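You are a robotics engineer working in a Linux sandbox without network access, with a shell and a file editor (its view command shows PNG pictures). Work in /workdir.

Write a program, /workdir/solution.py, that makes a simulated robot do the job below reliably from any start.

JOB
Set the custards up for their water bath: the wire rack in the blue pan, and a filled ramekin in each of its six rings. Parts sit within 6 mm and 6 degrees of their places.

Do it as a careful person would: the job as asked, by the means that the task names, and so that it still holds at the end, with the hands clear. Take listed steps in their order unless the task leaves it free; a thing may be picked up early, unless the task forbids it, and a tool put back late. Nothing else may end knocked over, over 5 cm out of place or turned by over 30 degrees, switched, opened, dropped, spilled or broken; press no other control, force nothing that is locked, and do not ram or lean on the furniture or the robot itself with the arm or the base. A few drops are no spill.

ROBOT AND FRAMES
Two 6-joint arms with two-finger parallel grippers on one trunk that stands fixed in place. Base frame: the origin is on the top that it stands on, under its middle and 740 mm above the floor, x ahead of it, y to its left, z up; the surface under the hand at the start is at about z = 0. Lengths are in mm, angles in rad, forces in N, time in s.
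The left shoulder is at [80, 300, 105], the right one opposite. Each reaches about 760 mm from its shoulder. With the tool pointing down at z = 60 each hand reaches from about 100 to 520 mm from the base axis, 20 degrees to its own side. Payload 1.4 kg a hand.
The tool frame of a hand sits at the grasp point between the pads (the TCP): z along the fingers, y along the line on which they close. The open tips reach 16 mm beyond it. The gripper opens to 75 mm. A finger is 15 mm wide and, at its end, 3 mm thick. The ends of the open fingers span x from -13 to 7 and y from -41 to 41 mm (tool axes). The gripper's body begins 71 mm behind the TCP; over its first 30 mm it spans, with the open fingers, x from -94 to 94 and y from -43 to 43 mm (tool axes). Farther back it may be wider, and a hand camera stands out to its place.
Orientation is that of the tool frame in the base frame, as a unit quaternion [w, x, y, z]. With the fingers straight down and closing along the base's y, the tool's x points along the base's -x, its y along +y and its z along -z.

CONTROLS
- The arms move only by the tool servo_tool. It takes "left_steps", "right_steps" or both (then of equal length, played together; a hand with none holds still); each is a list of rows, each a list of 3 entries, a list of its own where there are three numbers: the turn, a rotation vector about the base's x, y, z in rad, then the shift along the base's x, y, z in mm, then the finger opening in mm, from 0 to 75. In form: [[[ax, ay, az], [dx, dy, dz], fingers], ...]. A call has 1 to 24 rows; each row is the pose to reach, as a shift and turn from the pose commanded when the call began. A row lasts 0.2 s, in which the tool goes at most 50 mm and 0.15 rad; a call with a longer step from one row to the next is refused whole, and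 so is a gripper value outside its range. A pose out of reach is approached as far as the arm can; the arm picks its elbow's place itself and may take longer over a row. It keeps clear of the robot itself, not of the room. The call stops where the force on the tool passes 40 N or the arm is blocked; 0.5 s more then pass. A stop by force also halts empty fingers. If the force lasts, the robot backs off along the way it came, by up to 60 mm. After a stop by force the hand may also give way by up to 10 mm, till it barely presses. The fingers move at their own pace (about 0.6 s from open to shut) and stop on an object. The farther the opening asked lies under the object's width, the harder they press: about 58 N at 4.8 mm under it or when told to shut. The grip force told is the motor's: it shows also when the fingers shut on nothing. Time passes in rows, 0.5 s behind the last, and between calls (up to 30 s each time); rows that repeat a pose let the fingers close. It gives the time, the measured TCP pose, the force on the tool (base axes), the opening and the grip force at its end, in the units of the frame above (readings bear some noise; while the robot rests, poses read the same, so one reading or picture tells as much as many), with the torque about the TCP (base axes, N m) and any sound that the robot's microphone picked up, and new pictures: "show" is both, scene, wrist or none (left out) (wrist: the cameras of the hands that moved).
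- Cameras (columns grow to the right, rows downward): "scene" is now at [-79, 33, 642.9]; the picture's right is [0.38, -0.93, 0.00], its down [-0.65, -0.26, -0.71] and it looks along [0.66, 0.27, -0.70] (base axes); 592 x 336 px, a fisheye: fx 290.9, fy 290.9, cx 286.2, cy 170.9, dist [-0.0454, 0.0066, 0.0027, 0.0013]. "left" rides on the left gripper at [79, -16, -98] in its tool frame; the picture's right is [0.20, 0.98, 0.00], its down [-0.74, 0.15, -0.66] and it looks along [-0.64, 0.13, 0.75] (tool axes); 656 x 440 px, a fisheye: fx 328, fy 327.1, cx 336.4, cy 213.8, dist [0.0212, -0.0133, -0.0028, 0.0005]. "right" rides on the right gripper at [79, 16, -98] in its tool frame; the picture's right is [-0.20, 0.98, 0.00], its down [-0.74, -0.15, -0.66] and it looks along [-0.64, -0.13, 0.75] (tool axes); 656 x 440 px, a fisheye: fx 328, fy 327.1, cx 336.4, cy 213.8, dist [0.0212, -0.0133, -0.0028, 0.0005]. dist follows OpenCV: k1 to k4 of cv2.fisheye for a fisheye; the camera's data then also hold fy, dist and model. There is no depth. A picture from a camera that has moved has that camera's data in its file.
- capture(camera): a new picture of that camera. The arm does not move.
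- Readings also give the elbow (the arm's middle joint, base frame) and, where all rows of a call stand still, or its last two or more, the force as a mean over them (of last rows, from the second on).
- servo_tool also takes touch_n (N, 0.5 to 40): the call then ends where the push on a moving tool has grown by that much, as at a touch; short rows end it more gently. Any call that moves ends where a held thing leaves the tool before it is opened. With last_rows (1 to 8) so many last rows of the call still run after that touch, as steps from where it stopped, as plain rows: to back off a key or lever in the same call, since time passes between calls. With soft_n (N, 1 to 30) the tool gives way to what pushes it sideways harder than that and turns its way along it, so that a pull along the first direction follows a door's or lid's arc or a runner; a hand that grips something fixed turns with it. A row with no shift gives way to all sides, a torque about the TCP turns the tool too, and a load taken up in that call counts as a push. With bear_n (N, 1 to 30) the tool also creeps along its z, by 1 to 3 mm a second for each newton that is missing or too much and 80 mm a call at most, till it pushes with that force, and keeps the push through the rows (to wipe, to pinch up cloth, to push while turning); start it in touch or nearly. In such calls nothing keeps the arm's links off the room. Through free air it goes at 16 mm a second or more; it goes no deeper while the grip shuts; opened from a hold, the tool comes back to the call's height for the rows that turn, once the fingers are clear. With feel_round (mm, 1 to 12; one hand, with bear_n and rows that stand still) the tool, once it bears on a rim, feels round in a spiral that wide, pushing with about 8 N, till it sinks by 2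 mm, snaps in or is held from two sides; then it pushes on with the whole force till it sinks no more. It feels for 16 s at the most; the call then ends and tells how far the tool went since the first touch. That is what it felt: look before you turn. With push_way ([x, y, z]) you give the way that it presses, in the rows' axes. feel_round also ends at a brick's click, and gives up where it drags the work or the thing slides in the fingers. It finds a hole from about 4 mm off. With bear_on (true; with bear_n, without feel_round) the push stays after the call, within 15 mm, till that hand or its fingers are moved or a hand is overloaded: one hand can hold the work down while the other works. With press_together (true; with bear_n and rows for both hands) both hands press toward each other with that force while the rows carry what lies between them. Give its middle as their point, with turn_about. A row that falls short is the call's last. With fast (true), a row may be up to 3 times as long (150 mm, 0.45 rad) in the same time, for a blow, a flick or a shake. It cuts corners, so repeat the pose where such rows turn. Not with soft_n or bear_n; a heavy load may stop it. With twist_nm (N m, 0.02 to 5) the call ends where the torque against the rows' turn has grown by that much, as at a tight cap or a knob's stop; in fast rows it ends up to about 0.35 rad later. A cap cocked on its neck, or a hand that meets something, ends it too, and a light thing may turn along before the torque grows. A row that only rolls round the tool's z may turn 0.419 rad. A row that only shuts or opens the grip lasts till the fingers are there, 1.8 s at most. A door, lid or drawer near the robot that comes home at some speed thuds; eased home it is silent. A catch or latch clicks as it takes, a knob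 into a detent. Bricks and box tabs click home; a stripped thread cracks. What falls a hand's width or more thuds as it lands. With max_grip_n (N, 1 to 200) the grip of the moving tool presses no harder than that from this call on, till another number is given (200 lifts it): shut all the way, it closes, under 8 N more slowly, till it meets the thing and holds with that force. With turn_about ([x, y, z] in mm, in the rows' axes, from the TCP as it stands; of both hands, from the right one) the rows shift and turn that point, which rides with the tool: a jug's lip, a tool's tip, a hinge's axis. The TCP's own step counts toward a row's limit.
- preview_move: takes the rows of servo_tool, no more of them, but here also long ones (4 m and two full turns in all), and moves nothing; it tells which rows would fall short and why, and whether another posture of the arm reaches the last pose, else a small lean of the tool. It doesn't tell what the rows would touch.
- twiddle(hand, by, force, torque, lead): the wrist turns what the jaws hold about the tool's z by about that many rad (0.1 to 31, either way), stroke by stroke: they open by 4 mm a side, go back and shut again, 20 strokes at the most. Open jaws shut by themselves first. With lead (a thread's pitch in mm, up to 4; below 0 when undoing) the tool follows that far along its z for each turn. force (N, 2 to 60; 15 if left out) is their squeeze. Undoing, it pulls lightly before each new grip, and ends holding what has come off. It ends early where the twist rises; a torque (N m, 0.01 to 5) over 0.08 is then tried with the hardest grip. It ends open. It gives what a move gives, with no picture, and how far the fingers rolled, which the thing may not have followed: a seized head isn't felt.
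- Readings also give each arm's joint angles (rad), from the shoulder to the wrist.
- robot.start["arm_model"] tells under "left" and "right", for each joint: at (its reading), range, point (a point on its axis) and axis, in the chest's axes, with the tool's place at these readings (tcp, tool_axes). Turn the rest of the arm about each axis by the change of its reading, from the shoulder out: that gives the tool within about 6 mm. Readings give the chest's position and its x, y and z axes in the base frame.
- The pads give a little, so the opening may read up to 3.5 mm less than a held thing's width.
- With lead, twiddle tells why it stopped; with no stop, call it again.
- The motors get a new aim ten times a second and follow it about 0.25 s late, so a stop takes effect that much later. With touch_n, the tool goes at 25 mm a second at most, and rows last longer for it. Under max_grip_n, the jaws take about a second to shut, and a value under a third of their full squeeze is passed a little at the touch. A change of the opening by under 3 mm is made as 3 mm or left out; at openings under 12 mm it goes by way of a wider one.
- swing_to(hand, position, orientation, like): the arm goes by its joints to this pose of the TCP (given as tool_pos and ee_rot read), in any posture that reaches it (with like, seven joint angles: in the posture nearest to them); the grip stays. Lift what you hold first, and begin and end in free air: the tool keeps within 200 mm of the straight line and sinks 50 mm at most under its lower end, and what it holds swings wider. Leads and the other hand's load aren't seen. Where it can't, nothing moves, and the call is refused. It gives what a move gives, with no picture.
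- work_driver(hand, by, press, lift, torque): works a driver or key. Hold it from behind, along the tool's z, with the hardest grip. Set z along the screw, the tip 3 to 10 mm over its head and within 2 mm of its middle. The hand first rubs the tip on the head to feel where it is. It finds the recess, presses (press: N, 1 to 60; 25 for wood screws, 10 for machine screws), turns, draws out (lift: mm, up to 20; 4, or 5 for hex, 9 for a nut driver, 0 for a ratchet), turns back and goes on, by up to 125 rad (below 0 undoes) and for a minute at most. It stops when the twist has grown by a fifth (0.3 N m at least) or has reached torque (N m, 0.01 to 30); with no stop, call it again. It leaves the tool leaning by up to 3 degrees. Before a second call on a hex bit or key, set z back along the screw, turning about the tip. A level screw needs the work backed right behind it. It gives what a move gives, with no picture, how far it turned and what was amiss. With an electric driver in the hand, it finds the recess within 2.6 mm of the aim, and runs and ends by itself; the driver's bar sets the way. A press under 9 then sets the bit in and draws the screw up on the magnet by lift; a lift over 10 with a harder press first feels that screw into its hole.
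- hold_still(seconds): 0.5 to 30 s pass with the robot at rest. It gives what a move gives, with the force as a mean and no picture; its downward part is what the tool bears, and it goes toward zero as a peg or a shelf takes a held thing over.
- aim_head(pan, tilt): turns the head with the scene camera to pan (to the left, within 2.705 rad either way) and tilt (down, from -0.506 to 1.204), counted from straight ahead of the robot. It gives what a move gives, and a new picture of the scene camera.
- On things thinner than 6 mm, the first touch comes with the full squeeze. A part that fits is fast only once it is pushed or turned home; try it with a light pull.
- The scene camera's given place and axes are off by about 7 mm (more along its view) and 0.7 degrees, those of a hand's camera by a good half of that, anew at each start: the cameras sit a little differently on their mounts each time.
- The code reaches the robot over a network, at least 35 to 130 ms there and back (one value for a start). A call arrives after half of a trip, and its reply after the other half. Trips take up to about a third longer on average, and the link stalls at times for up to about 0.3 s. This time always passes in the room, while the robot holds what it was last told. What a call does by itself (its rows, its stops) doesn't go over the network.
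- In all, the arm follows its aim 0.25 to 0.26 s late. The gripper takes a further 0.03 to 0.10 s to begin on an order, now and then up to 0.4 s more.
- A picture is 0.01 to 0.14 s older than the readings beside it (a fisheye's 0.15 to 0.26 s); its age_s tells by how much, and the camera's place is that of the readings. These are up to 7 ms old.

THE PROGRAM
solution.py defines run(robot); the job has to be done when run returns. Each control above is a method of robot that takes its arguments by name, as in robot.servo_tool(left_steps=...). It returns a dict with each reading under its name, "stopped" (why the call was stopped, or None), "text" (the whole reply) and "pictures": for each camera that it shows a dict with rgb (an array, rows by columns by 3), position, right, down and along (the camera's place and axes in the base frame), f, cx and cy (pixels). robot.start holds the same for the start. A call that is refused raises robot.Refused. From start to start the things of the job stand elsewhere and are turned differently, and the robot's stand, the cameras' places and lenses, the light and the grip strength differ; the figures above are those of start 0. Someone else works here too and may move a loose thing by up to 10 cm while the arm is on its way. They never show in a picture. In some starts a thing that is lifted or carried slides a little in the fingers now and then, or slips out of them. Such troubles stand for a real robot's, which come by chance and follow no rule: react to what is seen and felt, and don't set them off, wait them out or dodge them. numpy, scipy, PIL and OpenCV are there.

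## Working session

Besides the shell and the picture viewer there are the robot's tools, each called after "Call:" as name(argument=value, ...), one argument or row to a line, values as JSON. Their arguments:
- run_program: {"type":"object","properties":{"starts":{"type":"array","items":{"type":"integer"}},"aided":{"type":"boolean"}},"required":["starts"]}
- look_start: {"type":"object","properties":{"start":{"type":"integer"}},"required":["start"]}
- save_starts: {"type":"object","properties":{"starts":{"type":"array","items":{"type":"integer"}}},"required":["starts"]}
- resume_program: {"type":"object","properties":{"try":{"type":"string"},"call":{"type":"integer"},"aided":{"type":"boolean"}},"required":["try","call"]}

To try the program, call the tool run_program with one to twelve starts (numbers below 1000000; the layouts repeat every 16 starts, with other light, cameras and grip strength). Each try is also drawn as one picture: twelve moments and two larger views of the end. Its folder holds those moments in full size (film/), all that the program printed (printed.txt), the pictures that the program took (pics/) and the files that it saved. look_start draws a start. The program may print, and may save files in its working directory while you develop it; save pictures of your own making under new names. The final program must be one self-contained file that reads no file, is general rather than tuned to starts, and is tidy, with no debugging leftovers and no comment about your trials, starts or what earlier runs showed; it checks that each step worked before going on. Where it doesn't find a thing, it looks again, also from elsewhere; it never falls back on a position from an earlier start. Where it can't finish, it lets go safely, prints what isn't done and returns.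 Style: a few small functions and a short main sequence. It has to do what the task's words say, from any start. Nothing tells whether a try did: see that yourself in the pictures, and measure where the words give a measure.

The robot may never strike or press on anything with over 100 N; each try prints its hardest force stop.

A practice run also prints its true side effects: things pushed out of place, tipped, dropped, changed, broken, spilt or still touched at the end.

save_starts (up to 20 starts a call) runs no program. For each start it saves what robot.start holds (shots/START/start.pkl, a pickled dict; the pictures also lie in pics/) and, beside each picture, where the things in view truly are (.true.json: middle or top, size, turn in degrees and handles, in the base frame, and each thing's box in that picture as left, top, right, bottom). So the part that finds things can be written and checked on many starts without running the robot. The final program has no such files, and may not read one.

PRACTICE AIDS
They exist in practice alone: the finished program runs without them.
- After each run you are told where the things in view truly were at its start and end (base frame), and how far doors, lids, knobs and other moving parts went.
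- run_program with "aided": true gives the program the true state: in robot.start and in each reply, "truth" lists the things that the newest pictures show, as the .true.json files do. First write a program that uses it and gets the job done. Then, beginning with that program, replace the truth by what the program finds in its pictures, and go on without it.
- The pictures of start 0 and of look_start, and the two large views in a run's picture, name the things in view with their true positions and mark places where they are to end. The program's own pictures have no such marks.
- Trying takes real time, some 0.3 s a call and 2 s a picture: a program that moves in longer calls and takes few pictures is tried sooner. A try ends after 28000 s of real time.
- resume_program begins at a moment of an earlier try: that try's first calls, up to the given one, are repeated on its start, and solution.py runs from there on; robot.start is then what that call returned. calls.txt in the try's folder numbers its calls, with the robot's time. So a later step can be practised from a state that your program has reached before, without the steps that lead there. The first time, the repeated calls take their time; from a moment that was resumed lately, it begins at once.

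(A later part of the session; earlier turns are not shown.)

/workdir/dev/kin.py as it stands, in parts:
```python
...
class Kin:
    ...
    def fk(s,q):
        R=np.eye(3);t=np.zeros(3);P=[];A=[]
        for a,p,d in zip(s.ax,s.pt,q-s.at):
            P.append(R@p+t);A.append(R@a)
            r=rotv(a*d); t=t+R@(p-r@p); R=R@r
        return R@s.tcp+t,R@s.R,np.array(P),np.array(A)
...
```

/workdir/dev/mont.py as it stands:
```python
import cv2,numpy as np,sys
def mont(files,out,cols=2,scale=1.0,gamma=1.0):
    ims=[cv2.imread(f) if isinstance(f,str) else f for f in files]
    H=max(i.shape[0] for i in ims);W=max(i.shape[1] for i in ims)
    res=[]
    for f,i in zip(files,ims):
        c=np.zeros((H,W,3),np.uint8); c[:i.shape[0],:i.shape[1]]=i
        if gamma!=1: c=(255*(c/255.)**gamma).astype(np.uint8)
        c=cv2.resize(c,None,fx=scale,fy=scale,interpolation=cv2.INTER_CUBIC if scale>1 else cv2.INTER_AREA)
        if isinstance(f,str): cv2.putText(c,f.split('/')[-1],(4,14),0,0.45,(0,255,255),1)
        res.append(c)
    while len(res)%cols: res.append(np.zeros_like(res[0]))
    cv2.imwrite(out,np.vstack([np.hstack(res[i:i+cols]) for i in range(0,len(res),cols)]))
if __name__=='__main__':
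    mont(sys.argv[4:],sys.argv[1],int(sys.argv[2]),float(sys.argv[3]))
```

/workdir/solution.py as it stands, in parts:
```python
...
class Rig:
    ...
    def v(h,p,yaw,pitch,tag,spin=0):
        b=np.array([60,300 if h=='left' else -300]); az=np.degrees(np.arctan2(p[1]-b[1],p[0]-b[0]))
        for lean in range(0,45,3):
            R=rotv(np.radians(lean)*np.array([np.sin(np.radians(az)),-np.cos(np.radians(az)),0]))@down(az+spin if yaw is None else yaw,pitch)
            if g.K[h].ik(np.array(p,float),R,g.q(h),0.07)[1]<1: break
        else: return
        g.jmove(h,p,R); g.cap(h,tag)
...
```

```bash
mkdir -p /workdir/src && cd /workdir && cat > src/p1_geom.py <<'E'
"""Set the wire rack in the blue pan, then a filled ramekin in each of its six rings.

The head camera tells roughly where things are. Every grasp and every setting down is
steered by the hand's camera, which fits outline models of the things to its pictures.
Lengths are in mm, angles in degrees unless named otherwise; poses are 4 x 4 matrices.
"""
from collections import namedtuple
from itertools import product

import cv2
import numpy as np
from scipy.optimize import least_squares
from scipy.spatial.transform import Rotation

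UP = np.array([0.0, 0.0, 1.0])

# Ramekin: the origin is in the middle of its rim.
RIM_R, WALL_R, FOOT_R, CUP_H = 44.0, 42.2, 38.0, 48.0
CUSTARD_R, CUSTARD_DEPTH = 35.3, 13.4
# Rack and pan: the origin is under the middle, x runs along the long side.
RING_R, RING_Z, BAR_Z, HANDLE_X, HANDLE_Z = 44.75, 28.3, 8.7, 156.0, 88.0
RINGS = [np.array([x, y, 0.0]) for y in (54.0, -54.0) for x in (-108.0, 0.0, 108.0)]
PAN_X, PAN_Y, PAN_H, PAN_FLOOR = 168.0, 113.0, 50.0, 2.0


# ---------------------------------------------------------------- geometry

def unit(v):
    return v / (np.linalg.norm(v, axis=-1, keepdims=True) + 1e-12)


def turn(vector):
    """Pose that turns by a rotation vector given in degrees."""
    pose = np.eye(4)
    pose[:3, :3] = cv2.Rodrigues(np.radians(np.asarray(vector, float)))[0]
    return pose


def shift(vector):
    pose = np.eye(4)
    pose[:3, 3] = vector
    return pose


def inverse(pose):
    return np.linalg.inv(pose)


def apply(pose, points):
    return np.asarray(points) @ pose[:3, :3].T + pose[:3, 3]


def rotation_of(pose):
    return Rotation.from_matrix(pose[:3, :3]).as_rotvec(degrees=True)


def nudged(pose, step):
    """The pose turned about its origin by step[:3] and shifted by step[3:], in base axes."""
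    return shift(pose[:3, 3] + step[3:]) @ turn(step[:3]) @ shift(-pose[:3, 3]) @ pose


def step_between(start, end):
    return np.r_[rotation_of(end @ inverse(start)), end[:3, 3] - start[:3, 3]]


def level_pose(position, yaw=0.0):
    return shift(position) @ turn(UP * yaw)


def bearing(vector):
    return np.degrees(np.arctan2(vector[1], vector[0]))


def tilt_of(pose):
    return np.degrees(np.arccos(np.clip(pose[2, 2], -1, 1)))


def gap(a, b):
    """Distance between two points seen from above."""
    return np.hypot(a[0] - b[0], a[1] - b[1])


def polyline(corners, spacing):
    """Points along a line through the corners, and its direction at each."""
    points, along = [], []
    for a, b in zip(np.array(corners[:-1], float), np.array(corners[1:], float)):
        n = max(1, round(np.linalg.norm(b - a) / spacing))
        points.append(a + np.outer((np.arange(n) + 0.5) / n, b - a))
        along.append(np.tile(unit(b - a), (n, 1)))
    return np.vstack(points), np.vstack(along)


def circle(radius, centre, n=48):
    a = np.arange(n) * 2 * np.pi / n
    return radius * np.c_[np.cos(a), np.sin(a), 0 * a] + centre, np.c_[-np.sin(a), np.cos(a), 0 * a]


def joined(curves):
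    return tuple(np.vstack(part) for part in zip(*curves))

E
cat > src/p2_vision.py <<'E'

# ---------------------------------------------------------------- pictures

class View:
    """A fisheye picture, the pose of its camera, and a mask of the pixels worth reading."""

    def __init__(self, picture, pose=None):
        self.pose = stated_pose(picture) if pose is None else pose
        self.focal = np.array([picture["f"], picture.get("fy", picture["f"])])
        self.centre = np.array([picture["cx"], picture["cy"]])
        self.lens = np.r_[np.asarray(picture.get("dist", np.zeros(4)))[::-1], 1.0]
        self.rgb = picture["rgb"]
        self.tone = np.log(self.rgb.astype(np.float32) + 12)
        red, green, blue = cv2.split(self.tone)
        self.bright = (red + green + blue) / 3
        self.yellow = green - blue
        self.blue = blue - red
        lit = cv2.blur(self.rgb.max(axis=2), (5, 5)) > 6
        self.clear = cv2.erode(lit.astype(np.uint8), np.ones((7, 7)), borderValue=0)

    @property
    def eye(self):
        return self.pose[:3, 3]

    def pixels(self, points):
        p = (np.asarray(points) - self.eye) @ self.pose[:3, :3]
        radius = np.hypot(p[..., 0], p[..., 1]) + 1e-9
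        angle = np.arctan2(radius, p[..., 2])
        scale = angle * np.polyval(self.lens, np.minimum(angle, 1.5) ** 2) / radius
        return self.centre + self.focal * p[..., :2] * scale[..., None]

    def hide(self, points):
        """Mask out what lies behind the convex hull of these points."""
        hull = cv2.convexHull(np.round(self.pixels(points)).astype(np.int32))
        cv2.fillConvexPoly(self.clear, hull, 0)


def stated_pose(picture):
    pose = shift(picture["position"])
    axes = np.array([picture["right"], picture["down"], picture["along"]]).T
    pose[:3, :3] = Rotation.from_matrix(axes).as_matrix()
    return pose


def read(image, pixels, mode=cv2.INTER_LINEAR):
    return cv2.remap(image, pixels.astype(np.float32), None, mode)


# A probe tells, from the picture's values beside a line, how well an edge or a wire runs there.

def wire_probe(view, at, width):
    left, right = at(view.tone, -width / 2 - 1.3), at(view.tone, width / 2 + 1.3)
    cores = [at(view.tone, width * k) for k in (-0.3, 0, 0.3)]
    apart = [np.mean([np.linalg.norm(c - side, axis=2) for c in cores], axis=0) for side in (left, right)]
    return (np.minimum(*apart) - 0.3 * np.linalg.norm(left - right, axis=2)) / 0.2


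def rim_probe(view, at, width):
    core = at(view.bright, 0)
    rises = [core - at(view.bright, side * (width / 2 + 1)) for side in (-1, 1)]
    return (np.minimum(*rises) + 0.5 * np.minimum(np.maximum(*rises), 0.3)) / 0.2


def fall(at, image):
    """Drop of the image's value from the inner to the outer side of the line."""
    return at(image, -1.5) + at(image, -0.7) - at(image, 0.7) - at(image, 1.5)


def custard_probe(view, at, width):
    return fall(at, view.yellow) / 0.4


def enamel_probe(view, at, width):
    return (fall(at, view.blue) + 0.3 * np.abs(fall(at, view.bright))) / 0.4


def finger_probe(view, at, width):
    change = fall(at, view.tone)
    return np.linalg.norm(change, axis=2) * np.where(change.sum(axis=2) < 0, 1, 0.5) / 0.8


# ---------------------------------------------------------------- outlines of the things

# Points of an outline, directions along it, directions to its outer side, probe and width.
Part = namedtuple("Part", "points along outward probe width")


def part(curve, probe, width=0.0, keep=slice(None)):
    points, along = curve[0][keep], curve[1][keep]
    return Part(points, along, np.cross(along, UP), probe, width)


def rack_outline(eye):
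    wires = [circle(RING_R, ring + UP * RING_Z) for ring in RINGS]
    bars = []
    for s in (-1, 1):
        wires.append(polyline([(-146, s * 102, RING_Z), (146, s * 102, RING_Z)], 8))
        wires.append(polyline([(s * HANDLE_X, -92, RING_Z), (s * HANDLE_X, 92, RING_Z)], 8))
        for t in (-1, 1):
            wires.append(polyline([(s * HANDLE_X, t * 35, z) for z in (RING_Z + 5, HANDLE_Z - 8)], 5))
            bars.append(polyline([(x, s * 54 + t * 20, BAR_Z) for x in (-140, 140)], 12))
    grips = [polyline([(s * HANDLE_X, y, HANDLE_Z) for y in (-22, 22)], 4) for s in (-1, 1)]
    return [part(joined(wires), wire_probe, 2.8), part(joined(bars), wire_probe, 5.5),
            part(joined(grips), wire_probe, 13.0)]


def pan_outline(eye):
    """The outer edge of the rim, on the sides where the pan's wall does not show beyond it."""
    x, y, z = PAN_X, PAN_Y, PAN_H - 1
    sides = [((x, 14 - y), (x, y - 14)), ((x - 14, y), (14 - x, y)),
             ((-x, y - 14), (-x, 14 - y)), ((14 - x, -y), (x - 14, -y))]
    points, along = joined([polyline([(*a, z), (*b, z)], 5) for a, b in sides])
    beyond = ((eye - points) * np.cross(along, UP)).sum(axis=1)
    return [part((points, along), enamel_probe, keep=beyond < 0.1 * (eye[2] - z))]


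def ramekin_outline(eye):
    def radius_at(points, z):
        return np.linalg.norm((points + (eye - points) * ((z - points[:, 2:]) / (eye[2] - points[:, 2:])))[:, :2], axis=1)
    custard = circle(CUSTARD_R, -UP * CUSTARD_DEPTH, 60)
    lip = circle(LIP_R, [0, 0, 0], 60)
    return [part(custard, custard_probe, keep=radius_at(custard[0], 0) < LIP_R - 1),
            part(lip, custard_probe, keep=radius_at(lip[0], -CUSTARD_DEPTH) < CUSTARD_R - 1),
            part(circle(WALL_R, [0, 0, 0], 72), rim_probe, 3.4)]


LIP_R = 40.0
FINGER_BACK = [(7.0, 2.5, 16), (8.2, 6.8, -12.2), (8.5, 18.1, -40)]
FINGER_FACE = [(7.0, 0, 16), (-5.1, 0, 16), (-24.3, 0, -10), (-45.6, 0, -42)]


def finger_points(corners, side, opening):
    return (np.array(corners) + [0, opening / 2, 0]) * [1, side, 1]


def finger_outline(opening):
    """The edges of both fingers that the hand's camera sees against the room, in the tool frame."""
    parts = []
    for side in (-1, 1):
        for corners, outward in ((FINGER_BACK, side), (FINGER_FACE, -side)):
            points, along = polyline(finger_points(corners, side, opening), 3)
            parts.append(Part(points, along, np.tile([0, outward, 0], (len(points), 1)), finger_probe, 0.0))
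    return parts


def hide_fingers(view, tool, opening):
    root = [(14, 32, -52), (14, 32, -72), (14, -2, -72), (-48, -2, -72), (9, 4, 18), (-7, -1, 18)]
    for side in (-1, 1):
        view.hide(apply(tool, finger_points(FINGER_BACK + FINGER_FACE + root, side, opening)))


def hide_ramekin(view, pose):
    view.hide(apply(pose, np.vstack([circle(RIM_R + 2, UP)[0], circle(FOOT_R + 2, -UP * CUP_H)[0]])))


# ---------------------------------------------------------------- fitting outlines to pictures

Fit = namedtuple("Fit", "pose match count")


def find_edges(view, pose, piece, spread):
    """For each visible point of the piece: where the picture shows it, the normal there, and a weight."""
    points = apply(pose, piece.points)
    pixels = view.pixels(points)
    along = unit(view.pixels(apply(pose, piece.points + piece.along)) - pixels)
    normal = along[:, ::-1] * [1, -1]
    outer = view.pixels(apply(pose, piece.points + piece.outward)) - pixels
    normal *= np.where((normal * outer).sum(axis=1) < 0, -1, 1)[:, None]
    width = piece.width * view.focal[0] / np.linalg.norm(points - view.eye, axis=1)[:, None]
    offsets = np.linspace(-2, 2, 41) * max(spread, 2)

    def at(image, aside):
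        line = pixels[:, None] + (offsets + aside)[..., None] * normal[:, None]
        return sum(read(image, line + k * along[:, None]) for k in (-1.5, 0, 1.5)) / 3

    answer = piece.probe(view, at, width)
    best = np.argmax(answer * np.exp(-0.5 * (offsets / max(spread, 2)) ** 2), axis=1)
    found = pixels + offsets[best, None] * normal
    seen = read(view.clear, pixels[None], cv2.INTER_NEAREST)[0] > 0
    weight = np.clip(answer[np.arange(len(best)), best] - 0.25, 0, 1) * read(view.clear, found[None], cv2.INTER_NEAREST)[0]
    return piece.points[seen], found[seen], normal[seen], weight[seen]


def fit(view, outline, guess, spread=12.0, slack=(5.0, 20.0)):
    """Pull a thing's outline onto the picture, from a guess good to slack (degrees, mm).

    Gives the pose, the share of the visible outline that the picture bears out, and its count of points.
    """
    pose, stiffness = guess, np.diag(np.repeat(2 / np.array(slack), 3))
    for reach in np.r_[np.geomspace(spread, 2, 6), 2]:
        pieces = [p for p in outline(apply(inverse(pose), view.eye)) if len(p.points)]
        if not pieces:
            return Fit(guess, 0.0, 0)
        points, found, normal, weight = map(np.concatenate, zip(*[find_edges(view, pose, p, reach) for p in pieces]))

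        def misses(candidate):
            return ((view.pixels(apply(candidate, points)) - found) * normal).sum(axis=1)

        slope = np.array([misses(nudged(pose, 0.01 * e)) - misses(pose) for e in np.eye(6)]).T / 0.01
        for _ in range(5):
            miss = misses(pose)
            trust = np.sqrt(weight / (1 + (3 * miss / reach) ** 2))
            rows = np.vstack([slope * trust[:, None], stiffness])
            wanted = -np.r_[miss * trust, stiffness @ step_between(guess, pose)]
            pose = nudged(pose, np.linalg.lstsq(rows, wanted, rcond=None)[0])
    good = np.minimum(2 * weight, 1) * (np.abs(misses(pose)) < 1.5)
    return Fit(pose, good.sum() / max(len(good), 1), good.sum())

E
cat > dev/lib.py <<'E'
import sys,pickle,json,glob
sys.path.insert(0,'/workdir/dev')
for f in sorted(glob.glob('/workdir/src/p*.py')): exec(compile(open(f).read(),f,'exec'))
from mont import mont
np.set_printoptions(suppress=True,linewidth=200,precision=2)
def read_pose(st,h):
    q=st[h+'_ee_rot']; P=shift(st[h+'_tool_pos']); P[:3,:3]=Rotation.from_quat([*q[1:],q[0]]).as_matrix(); return P
def overlay(view,items,sc=1,mask=True):
    im=(255*(view.rgb[:,:,::-1]/255)**.75).astype(np.uint8)
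    if mask: im[view.clear==0]//=2
    im=cv2.resize(im,None,fx=sc,fy=sc,interpolation=cv2.INTER_CUBIC)
    for outline,pose,*col in items:
        for p in outline(apply(inverse(pose),view.eye)):
            for u in (view.pixels(apply(pose,p.points))+.5)*sc-.5: cv2.circle(im,(int(round(u[0])),int(round(u[1]))),1,col[0] if col else (0,255,0) if p.probe is not custard_probe else (255,0,0),-1)
    return im
def truth0(s):
    th={}
    for c in ['scene','left','right']:
        for t in json.load(open(f'/workdir/shots/{s}/pics/000_{c}.true.json'))['things']: th[(t['name'],tuple(t['centre']))]=t
    return list(th.values())
E
cat > dev/t8.py <<'E'
exec(open('/workdir/dev/lib.py').read())
OBS={}
for s in (0,2,3,5,9,13,14):
    L=pickle.load(open(('runs/004_start0' if s==0 else f'runs/005_start{s}')+'/log.pkl','rb')); T=truth0(s); st0=pickle.load(open(f'shots/{s}/start.pkl','rb'))
    mount={}
    for h in('left','right'):
        p=st0['pictures'][h]; v=View(p); tool=read_pose(st0,h)
        fs=[fit(v,lambda e:finger_outline(75),shift(a*v.pose[:3,2])@tool,10,(0.3,15)) for a in(-12,-4,4,12)]
        f=max(fs,key=lambda f:f.count); mount[h]=inverse(f.pose)@v.pose
        print(s,h,'mount',round(f.match,2),step_between(inverse(tool)@v.pose,mount[h]))
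    obs=[]; ims=[]
    for tag,c,r,st in L:
        if c=='scene' or tag not in('pan','rack','ram'): continue
        tool=read_pose(st,c); v=View(r['pictures'][c],tool@mount[c]); hide_fingers(v,tool,st[c+'_grip_width'])
        rng=np.random.default_rng(0); items=[]
        if tag=='ram':
            for t in T:
                if t['name']!='filled ramekin': continue
                g=shift(np.array(t['centre'])+[0,0,24])
                if np.linalg.norm(g[:3,3]-v.eye)>260 or not read(v.clear,v.pixels(g[:3,3])[None,None],cv2.INTER_NEAREST)[0,0]: continue
                f=max((fit(v,ramekin_outline,nudged(g,rng.normal(size=6)*[3,3,0,8,8,3]),16,(10,20)) for k in range(5)),key=lambda f:f.count)
                obs.append((tag,c,st,t,f,v.pose,r['pictures'][c])); items.append((ramekin_outline,f.pose))
        else:
            t=[t for t in T if tag in t['name']][0]; g=level_pose([*t['centre'][:2],0],t['yaw']); o=pan_outline if tag=='pan' else rack_outline
            f=max((fit(v,o,nudged(g,rng.normal(size=6)*[2,2,2,6,6,3]),16) for k in range(6)),key=lambda f:f.count)
            obs.append((tag,c,st,t,f,v.pose,r['pictures'][c])); items.append((o,f.pose))
        ims.append(overlay(v,items))
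    OBS[s]=(obs,mount); mont(ims,f'pics/s{s}.png',5,0.6)
    print(s,[(o[0][:3],round(o[4].match,2)) for o in obs])
pickle.dump({s:([(a,b,c,d,tuple(e),f,g) for a,b,c,d,e,f,g in o],m) for s,(o,m) in OBS.items()},open('dev/obs.pkl','wb'))
E
time OMP_NUM_THREADS=1 python3 dev/t8.py | sed 's/np.float64//g; s/[()'"'"']//g'
```

```text
0 left mount 0.89 [-0.03 -0.04 -0.03 -4.71  0.34 17.22]
0 right mount 0.88 [-0.07 -0.03  0.06  1.19  0.82  2.61]
0 [pan, np.float321.0, pan, np.float321.0, pan, np.float320.97, pan, np.float320.99, pan, np.float320.96, pan, np.float321.0, rac, np.float320.88, rac, np.float320.9, rac, np.float320.92, rac, np.float320.93, rac, np.float320.92, rac, np.float320.86, rac, np.float320.88, ram, np.float321.0, ram, np.float321.0, ram, np.float321.0, ram, np.float320.98, ram, np.float321.0, ram, np.float320.96, ram, np.float320.99, ram, np.float320.93, ram, np.float320.98, ram, np.float321.0]
2 left mount 0.86 [-0.05 -0.02 -0.02 -1.42  1.51  1.42]
2 right mount 0.97 [ 0.07  0.    0.    4.7  -1.79  0.92]
2 [pan, np.float320.9, pan, np.float321.0, pan, np.float321.0, pan, np.float320.99, pan, np.float320.93, pan, np.float320.89, rac, np.float320.87, rac, np.float320.93, rac, np.float320.92, rac, np.float320.92, rac, np.float320.93, pan, np.float320.91, ram, np.float321.0, ram, np.float321.0, ram, np.float321.0, ram, np.float321.0, ram, np.float321.0, ram, np.float321.0, ram, np.float321.0, ram, np.float321.0, ram, np.float321.0, ram, np.float321.0, ram, np.float320.94, ram, np.float320.83, ram, np.float320.93, ram, np.float321.0, ram, np.float320.99, ram, np.float321.0, ram, np.float320.96, ram, np.float320.89, ram, np.float321.0, ram, np.float320.82, ram, np.float321.0, ram, np.float320.99]
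3 left mount 0.92 [-0.06  0.    0.    0.03  3.42  1.62]
3 right mount 0.96 [-0.3   0.01  0.2   0.16 -2.72  3.59]
3 [pan, np.float321.0, pan, np.float320.99, pan, np.float321.0, pan, np.float320.98, pan, np.float320.92, pan, np.float321.0, rac, np.float320.92, rac, np.float320.97, rac, np.float320.96, rac, np.float320.96, rac, np.float320.98, pan, np.float321.0, ram, np.float321.0, ram, np.float321.0, ram, np.float321.0, ram, np.float321.0, ram, np.float321.0, ram, np.float321.0, ram, np.float321.0, ram, np.float320.83, ram, np.float321.0, ram, np.float320.78, ram, np.float321.0, ram, np.float321.0, ram, np.float321.0, ram, np.float320.84, ram, np.float321.0, ram, np.float320.99, ram, np.float321.0, ram, np.float320.76, ram, np.float321.0, ram, np.float320.65, ram, np.float320.69, ram, np.float320.74, ram, np.float321.0, ram, np.float320.69, ram, np.float320.64, ram, np.float320.92]
5 left mount 0.84 [ 0.    0.02 -0.03 -2.6   2.6   3.81]
5 right mount 0.95 [-0.25 -0.03  0.18 -1.24 -1.54  1.75]
5 [pan, np.float320.9, pan, np.float320.87, pan, np.float321.0, pan, np.float321.0, pan, np.float320.87, pan, np.float320.98, rac, np.float320.89, rac, np.float320.94, rac, np.float320.93, rac, np.float320.93, rac, np.float320.95, pan, np.float320.89, ram, np.float321.0, ram, np.float320.99, ram, np.float321.0, ram, np.float321.0, ram, np.float321.0, ram, np.float321.0, ram, np.float320.91, ram, np.float321.0, ram, np.float321.0, ram, np.float321.0, ram, np.float321.0, ram, np.float320.95, ram, np.float320.93, ram, np.float321.0, ram, np.float320.78, ram, np.float321.0, ram, np.float320.71, ram, np.float321.0, ram, np.float320.66, ram, np.float320.59, ram, np.float320.99, ram, np.float320.99, ram, np.float320.73]
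9 left mount 0.89 [ 0.1  -0.01 -0.09  7.13 -3.13 -2.  ]
9 right mount 0.95 [-0.06 -0.02  0.07  3.83  2.36 -0.52]
9 [pan, np.float320.95, pan, np.float321.0, pan, np.float321.0, pan, np.float321.0, pan, np.float320.85, pan, np.float321.0, rac, np.float320.45, rac, np.float320.35, rac, np.float320.3, rac, np.float320.33, rac, np.float320.35, pan, np.float321.0, ram, np.float321.0, ram, np.float320.99, ram, np.float321.0, ram, np.float321.0, ram, np.float321.0, ram, np.float320.74, ram, np.float320.74, ram, np.float320.99, ram, np.float320.95, ram, np.float320.79, ram, np.float321.0, ram, np.float320.77, ram, np.float321.0, ram, np.float320.78, ram, np.float320.76, ram, np.float320.84, ram, np.float321.0, ram, np.float320.98, ram, np.float321.0, ram, np.float321.0]
13 left mount 0.76 [ 0.05 -0.03 -0.07 -0.5  -0.91 -3.21]
13 right mount 0.92 [-0.21 -0.01  0.14  2.   -2.23  0.83]
13 [pan, np.float321.0, pan, np.float320.98, pan, np.float321.0, pan, np.float321.0, pan, np.float320.94, pan, np.float321.0, rac, np.float320.91, rac, np.float320.9, rac, np.float320.89, rac, np.float320.94, rac, np.float320.92, pan, np.float321.0, ram, np.float321.0, ram, np.float320.6, ram, np.float321.0, ram, np.float320.99, ram, np.float321.0, ram, np.float320.99, ram, np.float320.99, ram, np.float321.0, ram, np.float321.0, ram, np.float321.0, ram, np.float321.0, ram, np.float321.0, ram, np.float321.0, ram, np.float321.0, ram, np.float320.96, ram, np.float321.0, ram, np.float321.0, ram, np.float320.96, ram, np.float321.0, ram, np.float321.0, ram, np.float320.96, ram, np.float321.0, ram, np.float321.0, ram, np.float320.95, ram, np.float321.0, ram, np.float321.0, ram, np.float320.96, ram, np.float321.0, ram, np.float321.0, ram, np.float320.96, ram, np.float321.0, ram, np.float321.0, ram, np.float320.95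, ram, np.float321.0, ram, np.float321.0, ram, np.float320.96]
14 left mount 0.83 [ 0.16 -0.01 -0.12  3.55  0.28 -2.51]
14 right mount 0.91 [-0.05  0.01  0.05  4.88  2.13 -4.49]
14 [pan, np.float320.81, pan, np.float321.0, pan, np.float321.0, pan, np.float321.0, pan, np.float320.87, pan, np.float321.0, rac, np.float320.9, rac, np.float320.95, rac, np.float320.95, rac, np.float320.97, rac, np.float320.95, pan, np.float320.9, ram, np.float321.0, ram, np.float320.99, ram, np.float321.0, ram, np.float321.0, ram, np.float321.0, ram, np.float321.0, ram, np.float321.0, ram, np.float320.99, ram, np.float321.0, ram, np.float321.0, ram, np.float320.99, ram, np.float321.0, ram, np.float321.0, ram, np.float320.7, ram, np.float321.0, ram, np.float321.0, ram, np.float320.97, ram, np.float320.65, ram, np.float321.0, ram, np.float321.0, ram, np.float321.0, ram, np.float320.94, ram, np.float321.0, ram, np.float321.0, ram, np.float321.0, ram, np.float320.99]
real	1m1.226s
user	0m59.104s
sys	0m1.194s
```

View /workdir/pics/s9.png

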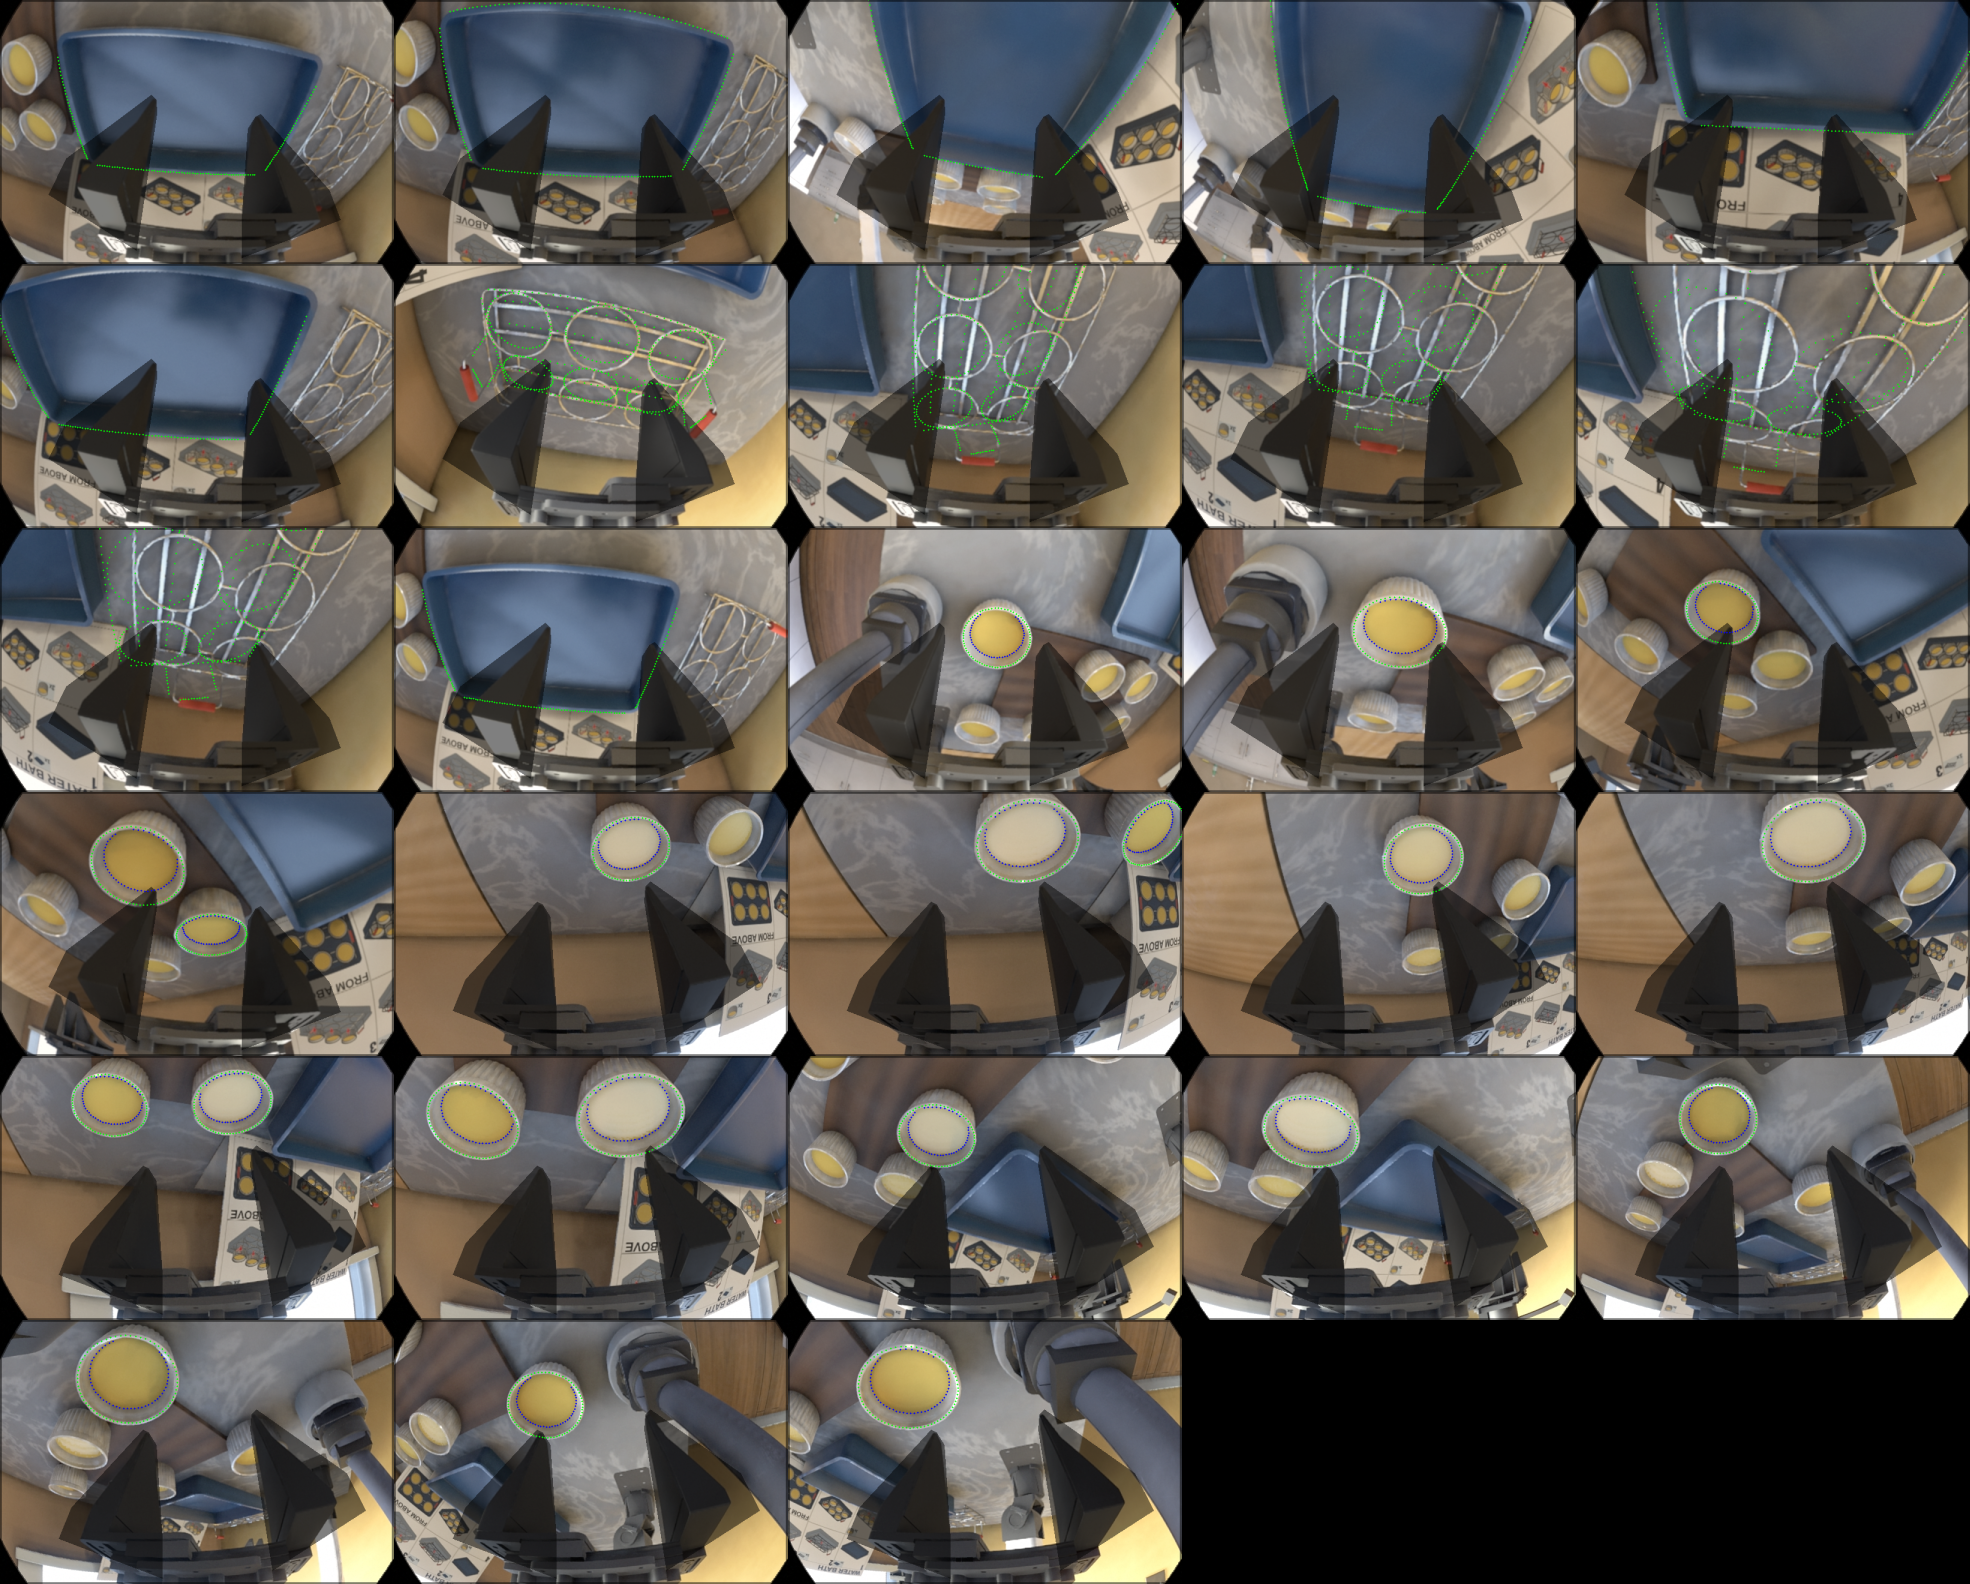

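```bash
cd /workdir && cat > dev/t9.py <<'E'
exec(open('/workdir/dev/lib.py').read())
from kin import Kin
OBS=pickle.load(open('dev/obs.pkl','rb'))
J=[0,1,3,4,5,6]
def P4(p,R):
    T=shift(p); T[:3,:3]=R; return T
for s,(obs,mount) in OBS.items():
    st0=pickle.load(open(f'shots/{s}/start.pkl','rb'))
    for h in('left','right'):
        K=Kin(st0['arm_model'][h],np.array(st0['chest position']))
        O=[o for o in obs if o[1]==h and o[4][1]>.7 and o[4][2]>60]
        if s==13 and h=='right': continue
        def res(x,show=False):
            r=[]
            for tag,c,st,t,f,vp,_ in O:
                q=np.array(st[h+'_joint angles'])[J]; A=P4(*K.fk(q)[:2]); B=P4(*K.fk(q+np.radians(x[:6]))[:2]); C=shift(x[6:9])@B@inverse(A)
                W=C@f[0]
                if tag=='ram':
                    e=np.r_[W[:2,2]*57.3*(t['tilt']==0),0,apply(W,[0,0,-23.5])-t['centre']]
                else:
                    g=level_pose([*t['centre'][:2],0],t['yaw']); e=step_between(g,W)
                r.append(e/[.7,.7,.7,2,2,2])
                if show: print('    ',tag,round(float(f[1]),2),int(f[2]),e.round(1),'tcp err',(apply(C,A[:3,3])-A[:3,3]).round(1),'rot',rotation_of(C).round(1))
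            return np.r_[np.concatenate(r),x[:6]/3,x[6:]/5]
        x=least_squares(res,np.zeros(9),loss='soft_l1').x
        e=res(x)[:-9].reshape(-1,6)*[.7,.7,.7,2,2,2]
        print(s,h,len(O),'offsets',x.round(1),'rms',np.sqrt((e**2).mean(0)).round(1),'before',np.sqrt(((res(0*x)[:-9].reshape(-1,6)*[.7,.7,.7,2,2,2])**2).mean(0)).round(1))
        if (s,h) in((9,'left'),(5,'left'),(5,'right')): res(x,True)
E
OMP_NUM_THREADS=1 python3 dev/t9.py
```

```text
0 left 13 offsets [-0.7 -1.2  1.3 -0.2 -2.4  1.6  4.1  4.5 -3.5] rms [0.7 0.4 0.5 2.2 4.8 2.9] before [2.5 1.4 1.7 5.9 7.9 4.2]
0 right 10 offsets [ 0.7 -0.3  0.   1.1  0.8  0.6  5.3 -1.9 -1.9] rms [0.5 0.7 0.  1.5 0.5 1. ] before [0.7 1.2 0.  1.8 4.6 2.2]
2 left 17 offsets [-0.1 -0.4  0.4  0.7 -0.6  0.6  4.   1.4 -1.8] rms [0.9 1.1 0.6 4.3 3.  3.1] before [1.1 1.  0.7 5.1 4.7 3.5]
2 right 16 offsets [ 0.2 -0.3  0.4  2.9  1.2  4.4 12.4 -1.3 -0.9] rms [0.4 0.6 0.  0.6 1.2 1.4] before [ 1.4  2.2  0.   5.1 15.   3. ]
3 left 18 offsets [ 0.3 -0.4 -0.2  4.6 -0.5  2.4 17.7  4.5 -6.2] rms [0.7 0.7 0.5 1.5 3.8 2.4] before [ 2.4  3.1  1.7  6.4 15.9  5.4]
3 right 15 offsets [-0.3  0.  -0.2  0.4 -1.7 -1.3  0.2 -1.5  0.8] rms [0.3 0.5 0.  1.2 1.2 0.9] before [0.6 0.9 0.  3.7 2.6 3. ]
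5 left 17 offsets [ 0.1 -0.7  0.5  1.7  1.  -2.5  6.8 -4.7 -4.6] rms [1.2 2.4 1.3 6.5 2.4 2.6] before [ 1.5  2.5  2.3 10.5  7.   3.7]
     pan 0.9 80 [-0.2  6.  -0.3 17.5 -1.2 -6.1] tcp err [-2.   1.5 -2.6] rot [ 1.3  1.2 -2.5]
     pan 0.87 82 [-0.2  4.7 -0.2 11.3  1.6 -3. ] tcp err [-1.9  1.2 -1.8] rot [ 1.2  1.3 -2.6]
     pan 1.0 96 [ 0.5  0.2 -0.  -1.6  1.7  3. ] tcp err [-0.1 -0.7 -2.9] rot [ 1.2  0.7 -2.4]
     pan 1.0 95 [ 0.7  0.3 -0.3 -2.4  5.7  4.5] tcp err [-0.1 -1.2 -2. ] rot [ 1.1  1.3 -2.6]
     pan 0.87 80 [ 2.6  2.3  3.1  6.8 -7.6 -1.6] tcp err [-1.1  2.2 -1.9] rot [ 1.8  1.1 -2.4]
     pan 0.98 81 [-2.1  2.5 -4.3 11.5 -0.4 -4.3] tcp err [-2.6 -0.7 -3.3] rot [ 1.3  1.5 -2.4]
     rack 0.89 407 [ 1.   0.3  0.3 -1.5 -0.6  0.6] tcp err [-3.8 -8.7 -2.8] rot [-0.1  1.8 -2.5]
     rack 0.94 338 [ 1.1  0.3  0.1 -3.   1.   0.7] tcp err [-1.7 -7.  -1.2] rot [-0.2  1.8 -2.5]
     rack 0.93 286 [ 1.  -0.2  0.1 -1.1  0.6  0.9] tcp err [-1.6 -7.2 -2.7] rot [ 0.3  1.7 -2.3]
     rack 0.93 269 [ 0.8  0.  -0.2 -0.5 -0.3  1. ] tcp err [-1.5 -7.  -2.8] rot [ 0.4  1.7 -2.3]
     rack 0.95 292 [ 0.9 -0.1 -0.2 -0.4 -0.4  1. ] tcp err [-1.7 -7.1 -2.8] rot [ 0.4  1.7 -2.3]
     pan 0.89 74 [ 0.   4.5 -0.9  9.3 -0.6 -3.8] tcp err [-2.6 -0.3 -2.3] rot [ 1.   1.5 -2.6]
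     ram 1.0 117 [ 1.9  1.2  0.  -1.4  0.6 -0.4] tcp err [ 7.4  5.6 -1.7] rot [ 1.8 -0.5 -2.5]
     ram 0.99 120 [ 1.8  1.3  0.  -0.5  0.1  0.3] tcp err [ 7.2  5.5 -3.1] rot [ 2.  -0.9 -2.2]
     ram 1.0 121 [ 0.9  1.1  0.   0.  -0.9 -0.5] tcp err [ 2.9  4.5 -2.2] rot [ 2.2  0.  -2.2]
     ram 1.0 116 [ 0.8  0.7  0.  -0.6  0.4  1.4] tcp err [ 3.1  4.2 -1.8] rot [ 2.1  0.  -2.2]
     ram 1.0 107 [ 0.8  0.9  0.  -0.9 -0.5  1.2] tcp err [ 3.1  4.2 -1.8] rot [ 2.1  0.  -2.2]
5 right 16 offsets [ 0.  -0.3 -0.6 -0.4  0.1 -0.4 -4.1  0.2 -2.3] rms [0.7 0.2 0.  1.  1.2 1.5] before [1.1 0.6 0.  1.8 2.6 3.2]
     ram 1.0 121 [ 0.  -0.   0.   0.1 -0.3 -0.3] tcp err [-1.   0.6  3.2] rot [ 0.1 -1.3  0.3]
     ram 0.91 111 [ 0.2 -0.   0.   1.6  2.  -1.3] tcp err [-1.   0.6  3.2] rot [ 0.1 -1.3  0.3]
     ram 1.0 122 [ 0.  -0.   0.  -1.2 -1.   1.3] tcp err [-0.8  0.6  3.2] rot [ 0.1 -1.3  0.3]
     ram 1.0 119 [-0.4  0.   0.   1.3  0.3 -0.1] tcp err [-0.8  0.6  3.2] rot [ 0.1 -1.3  0.3]
     ram 1.0 118 [ 0.  -0.   0.  -1.5 -1.9 -1.4] tcp err [-0.3 -0.1  1.1] rot [-0.  -1.3  0.4]
     ram 1.0 118 [ 0.  -0.   0.  -0.3  0.3 -0.7] tcp err [ 0.5 -0.   2.3] rot [-0.1 -1.3  0.3]
     ram 0.95 125 [-0.  -0.   0.  -1.4 -1.1 -0.1] tcp err [-0.5  0.3  0.5] rot [ 0.1 -1.3  0.4]
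     ram 0.93 107 [-0.  -0.   0.   0.3 -0.3 -0. ] tcp err [0.  0.7 1.6] rot [ 0.1 -1.3  0.3]
     ram 1.0 120 [ 0.  -0.   0.   0.2 -0.  -1.1] tcp err [-1.2  1.1  3.2] rot [ 0.4 -1.3  0.3]
     ram 0.78 96 [ 0.2 -0.   0.   0.4  1.3 -0. ] tcp err [-1.2  1.1  3.2] rot [ 0.4 -1.3  0.3]
     ram 1.0 117 [ 0.  -0.   0.   0.8 -0.6 -0.1] tcp err [-0.9  1.3  3.4] rot [ 0.4 -1.3  0.3]
     ram 0.71 86 [-0.5 -0.6  0.   0.3  0.9  0.7] tcp err [-0.9  1.3  3.4] rot [ 0.4 -1.3  0.3]
     ram 1.0 62 [-2.4  0.2  0.  -0.9 -2.4  5.3] tcp err [-1.4  2.4  2. ] rot [ 0.9 -1.   0.4]
     ram 0.99 112 [ 1.2  0.4  0.  -0.4 -0.3  0.4] tcp err [-1.5  2.8  1.5] rot [ 1.  -0.9  0.4]
     ram 0.99 120 [ 1.   0.1  0.  -0.3  1.   1.5] tcp err [-1.   3.4  2.6] rot [ 0.9 -0.9  0.3]
     ram 0.73 66 [ 0.3 -0.1  0.   1.9  2.2 -0.2] tcp err [-1.   3.4  2.6] rot [ 0.9 -0.9  0.3]
9 left 12 offsets [ 0.3 -0.9  1.9  4.4  1.4 -0.7 22.1 -0.9 -2.6] rms [1.1 1.3 1.4 3.6 2.7 2.4] before [ 2.4  4.4  1.5 15.6 21.6  9.6]
     pan 0.95 87 [-2.5  3.7 -2.9  4.6 -1.4  0.1] tcp err [-3.1  8.2 -2.9] rot [ 2.5  5.  -1. ]
     pan 1.0 160 [-0.4 -0.9  0.2 -8.8  1.5  5. ] tcp err [-3.3  7.6 -1. ] rot [ 2.4  5.1 -1.1]
     pan 1.0 99 [ 0.6 -0.6  0.3 -1.4  4.3  3.1] tcp err [-3.9  6.9 -5.4] rot [ 2.4  4.9 -1. ]
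     pan 1.0 95 [ 1.  -0.4  0.3 -3.   6.9  4.3] tcp err [-3.4  5.5 -3.5] rot [ 2.1  5.2 -1.1]
     pan 0.85 84 [ 2.   1.4  3.1  6.7 -3.  -0.3] tcp err [-2.1 10.2 -3.5] rot [ 3.1  4.7 -0.9]
     pan 1.0 89 [-0.3 -0.1 -0.1  1.2 -1.1 -1.6] tcp err [-5.4  2.2 -5.2] rot [ 1.4  5.5 -0.9]
     pan 1.0 88 [-1.5  2.  -1.9 -0.9  1.6  0.9] tcp err [-4.2  2.4 -1.3] rot [ 1.3  5.5 -1.1]
     ram 1.0 120 [-0.   0.   0.   0.  -0.3 -2.5] tcp err [23.4 25.5 -0.9] rot [ 5.5 -0.9 -1.1]
     ram 0.99 115 [-0.   0.   0.   0.8 -0.5 -1.6] tcp err [22.8 27.1 -7.3] rot [ 5.6 -1.  -0.7]
     ram 1.0 107 [ 0.1  0.2  0.   0.1  0.  -1.2] tcp err [ 5.6 19.1 -3.4] rot [ 4.9  2.9 -0.9]
     ram 1.0 112 [-0.1  0.3  0.  -1.3 -0.1 -0.6] tcp err [ 5.1 19.5 -5.6] rot [ 4.9  2.8 -0.7]
     ram 1.0 121 [ 0.2  0.6  0.   0.2 -2.2  0. ] tcp err [ 5.1 19.5 -5.6] rot [ 4.9  2.8 -0.7]
9 right 15 offsets [ -0.1   0.   -0.4  -3.   -0.4   0.4 -15.9  -1.9   0. ] rms [0.4 0.5 0.  1.  1.  2. ] before [ 2.5  1.4  0.   8.1 12.3  3.7]
13 left 18 offsets [ 0.1  0.6 -0.1 -3.  -0.9  1.4 -9.5  2.2 -0.1] rms [1.1 1.1 0.7 3.5 3.3 4.9] before [ 1.2  3.   1.4 11.7 10.5  6.5]
14 left 16 offsets [ 0.2 -0.5  0.5  1.4  0.7 -1.3  7.2 -2.3 -3.3] rms [0.9 1.7 0.8 4.4 3.5 2.4] before [0.8 1.8 1.7 6.1 7.2 4.2]
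14 right 19 offsets [ 0.   1.  -1.5  3.   0.1 -3.4  6.  -1.4 -1.8] rms [1.3 0.6 0.  6.3 3.1 6.2] before [ 1.3  1.5  0.   7.3 10.2  8.2]
```

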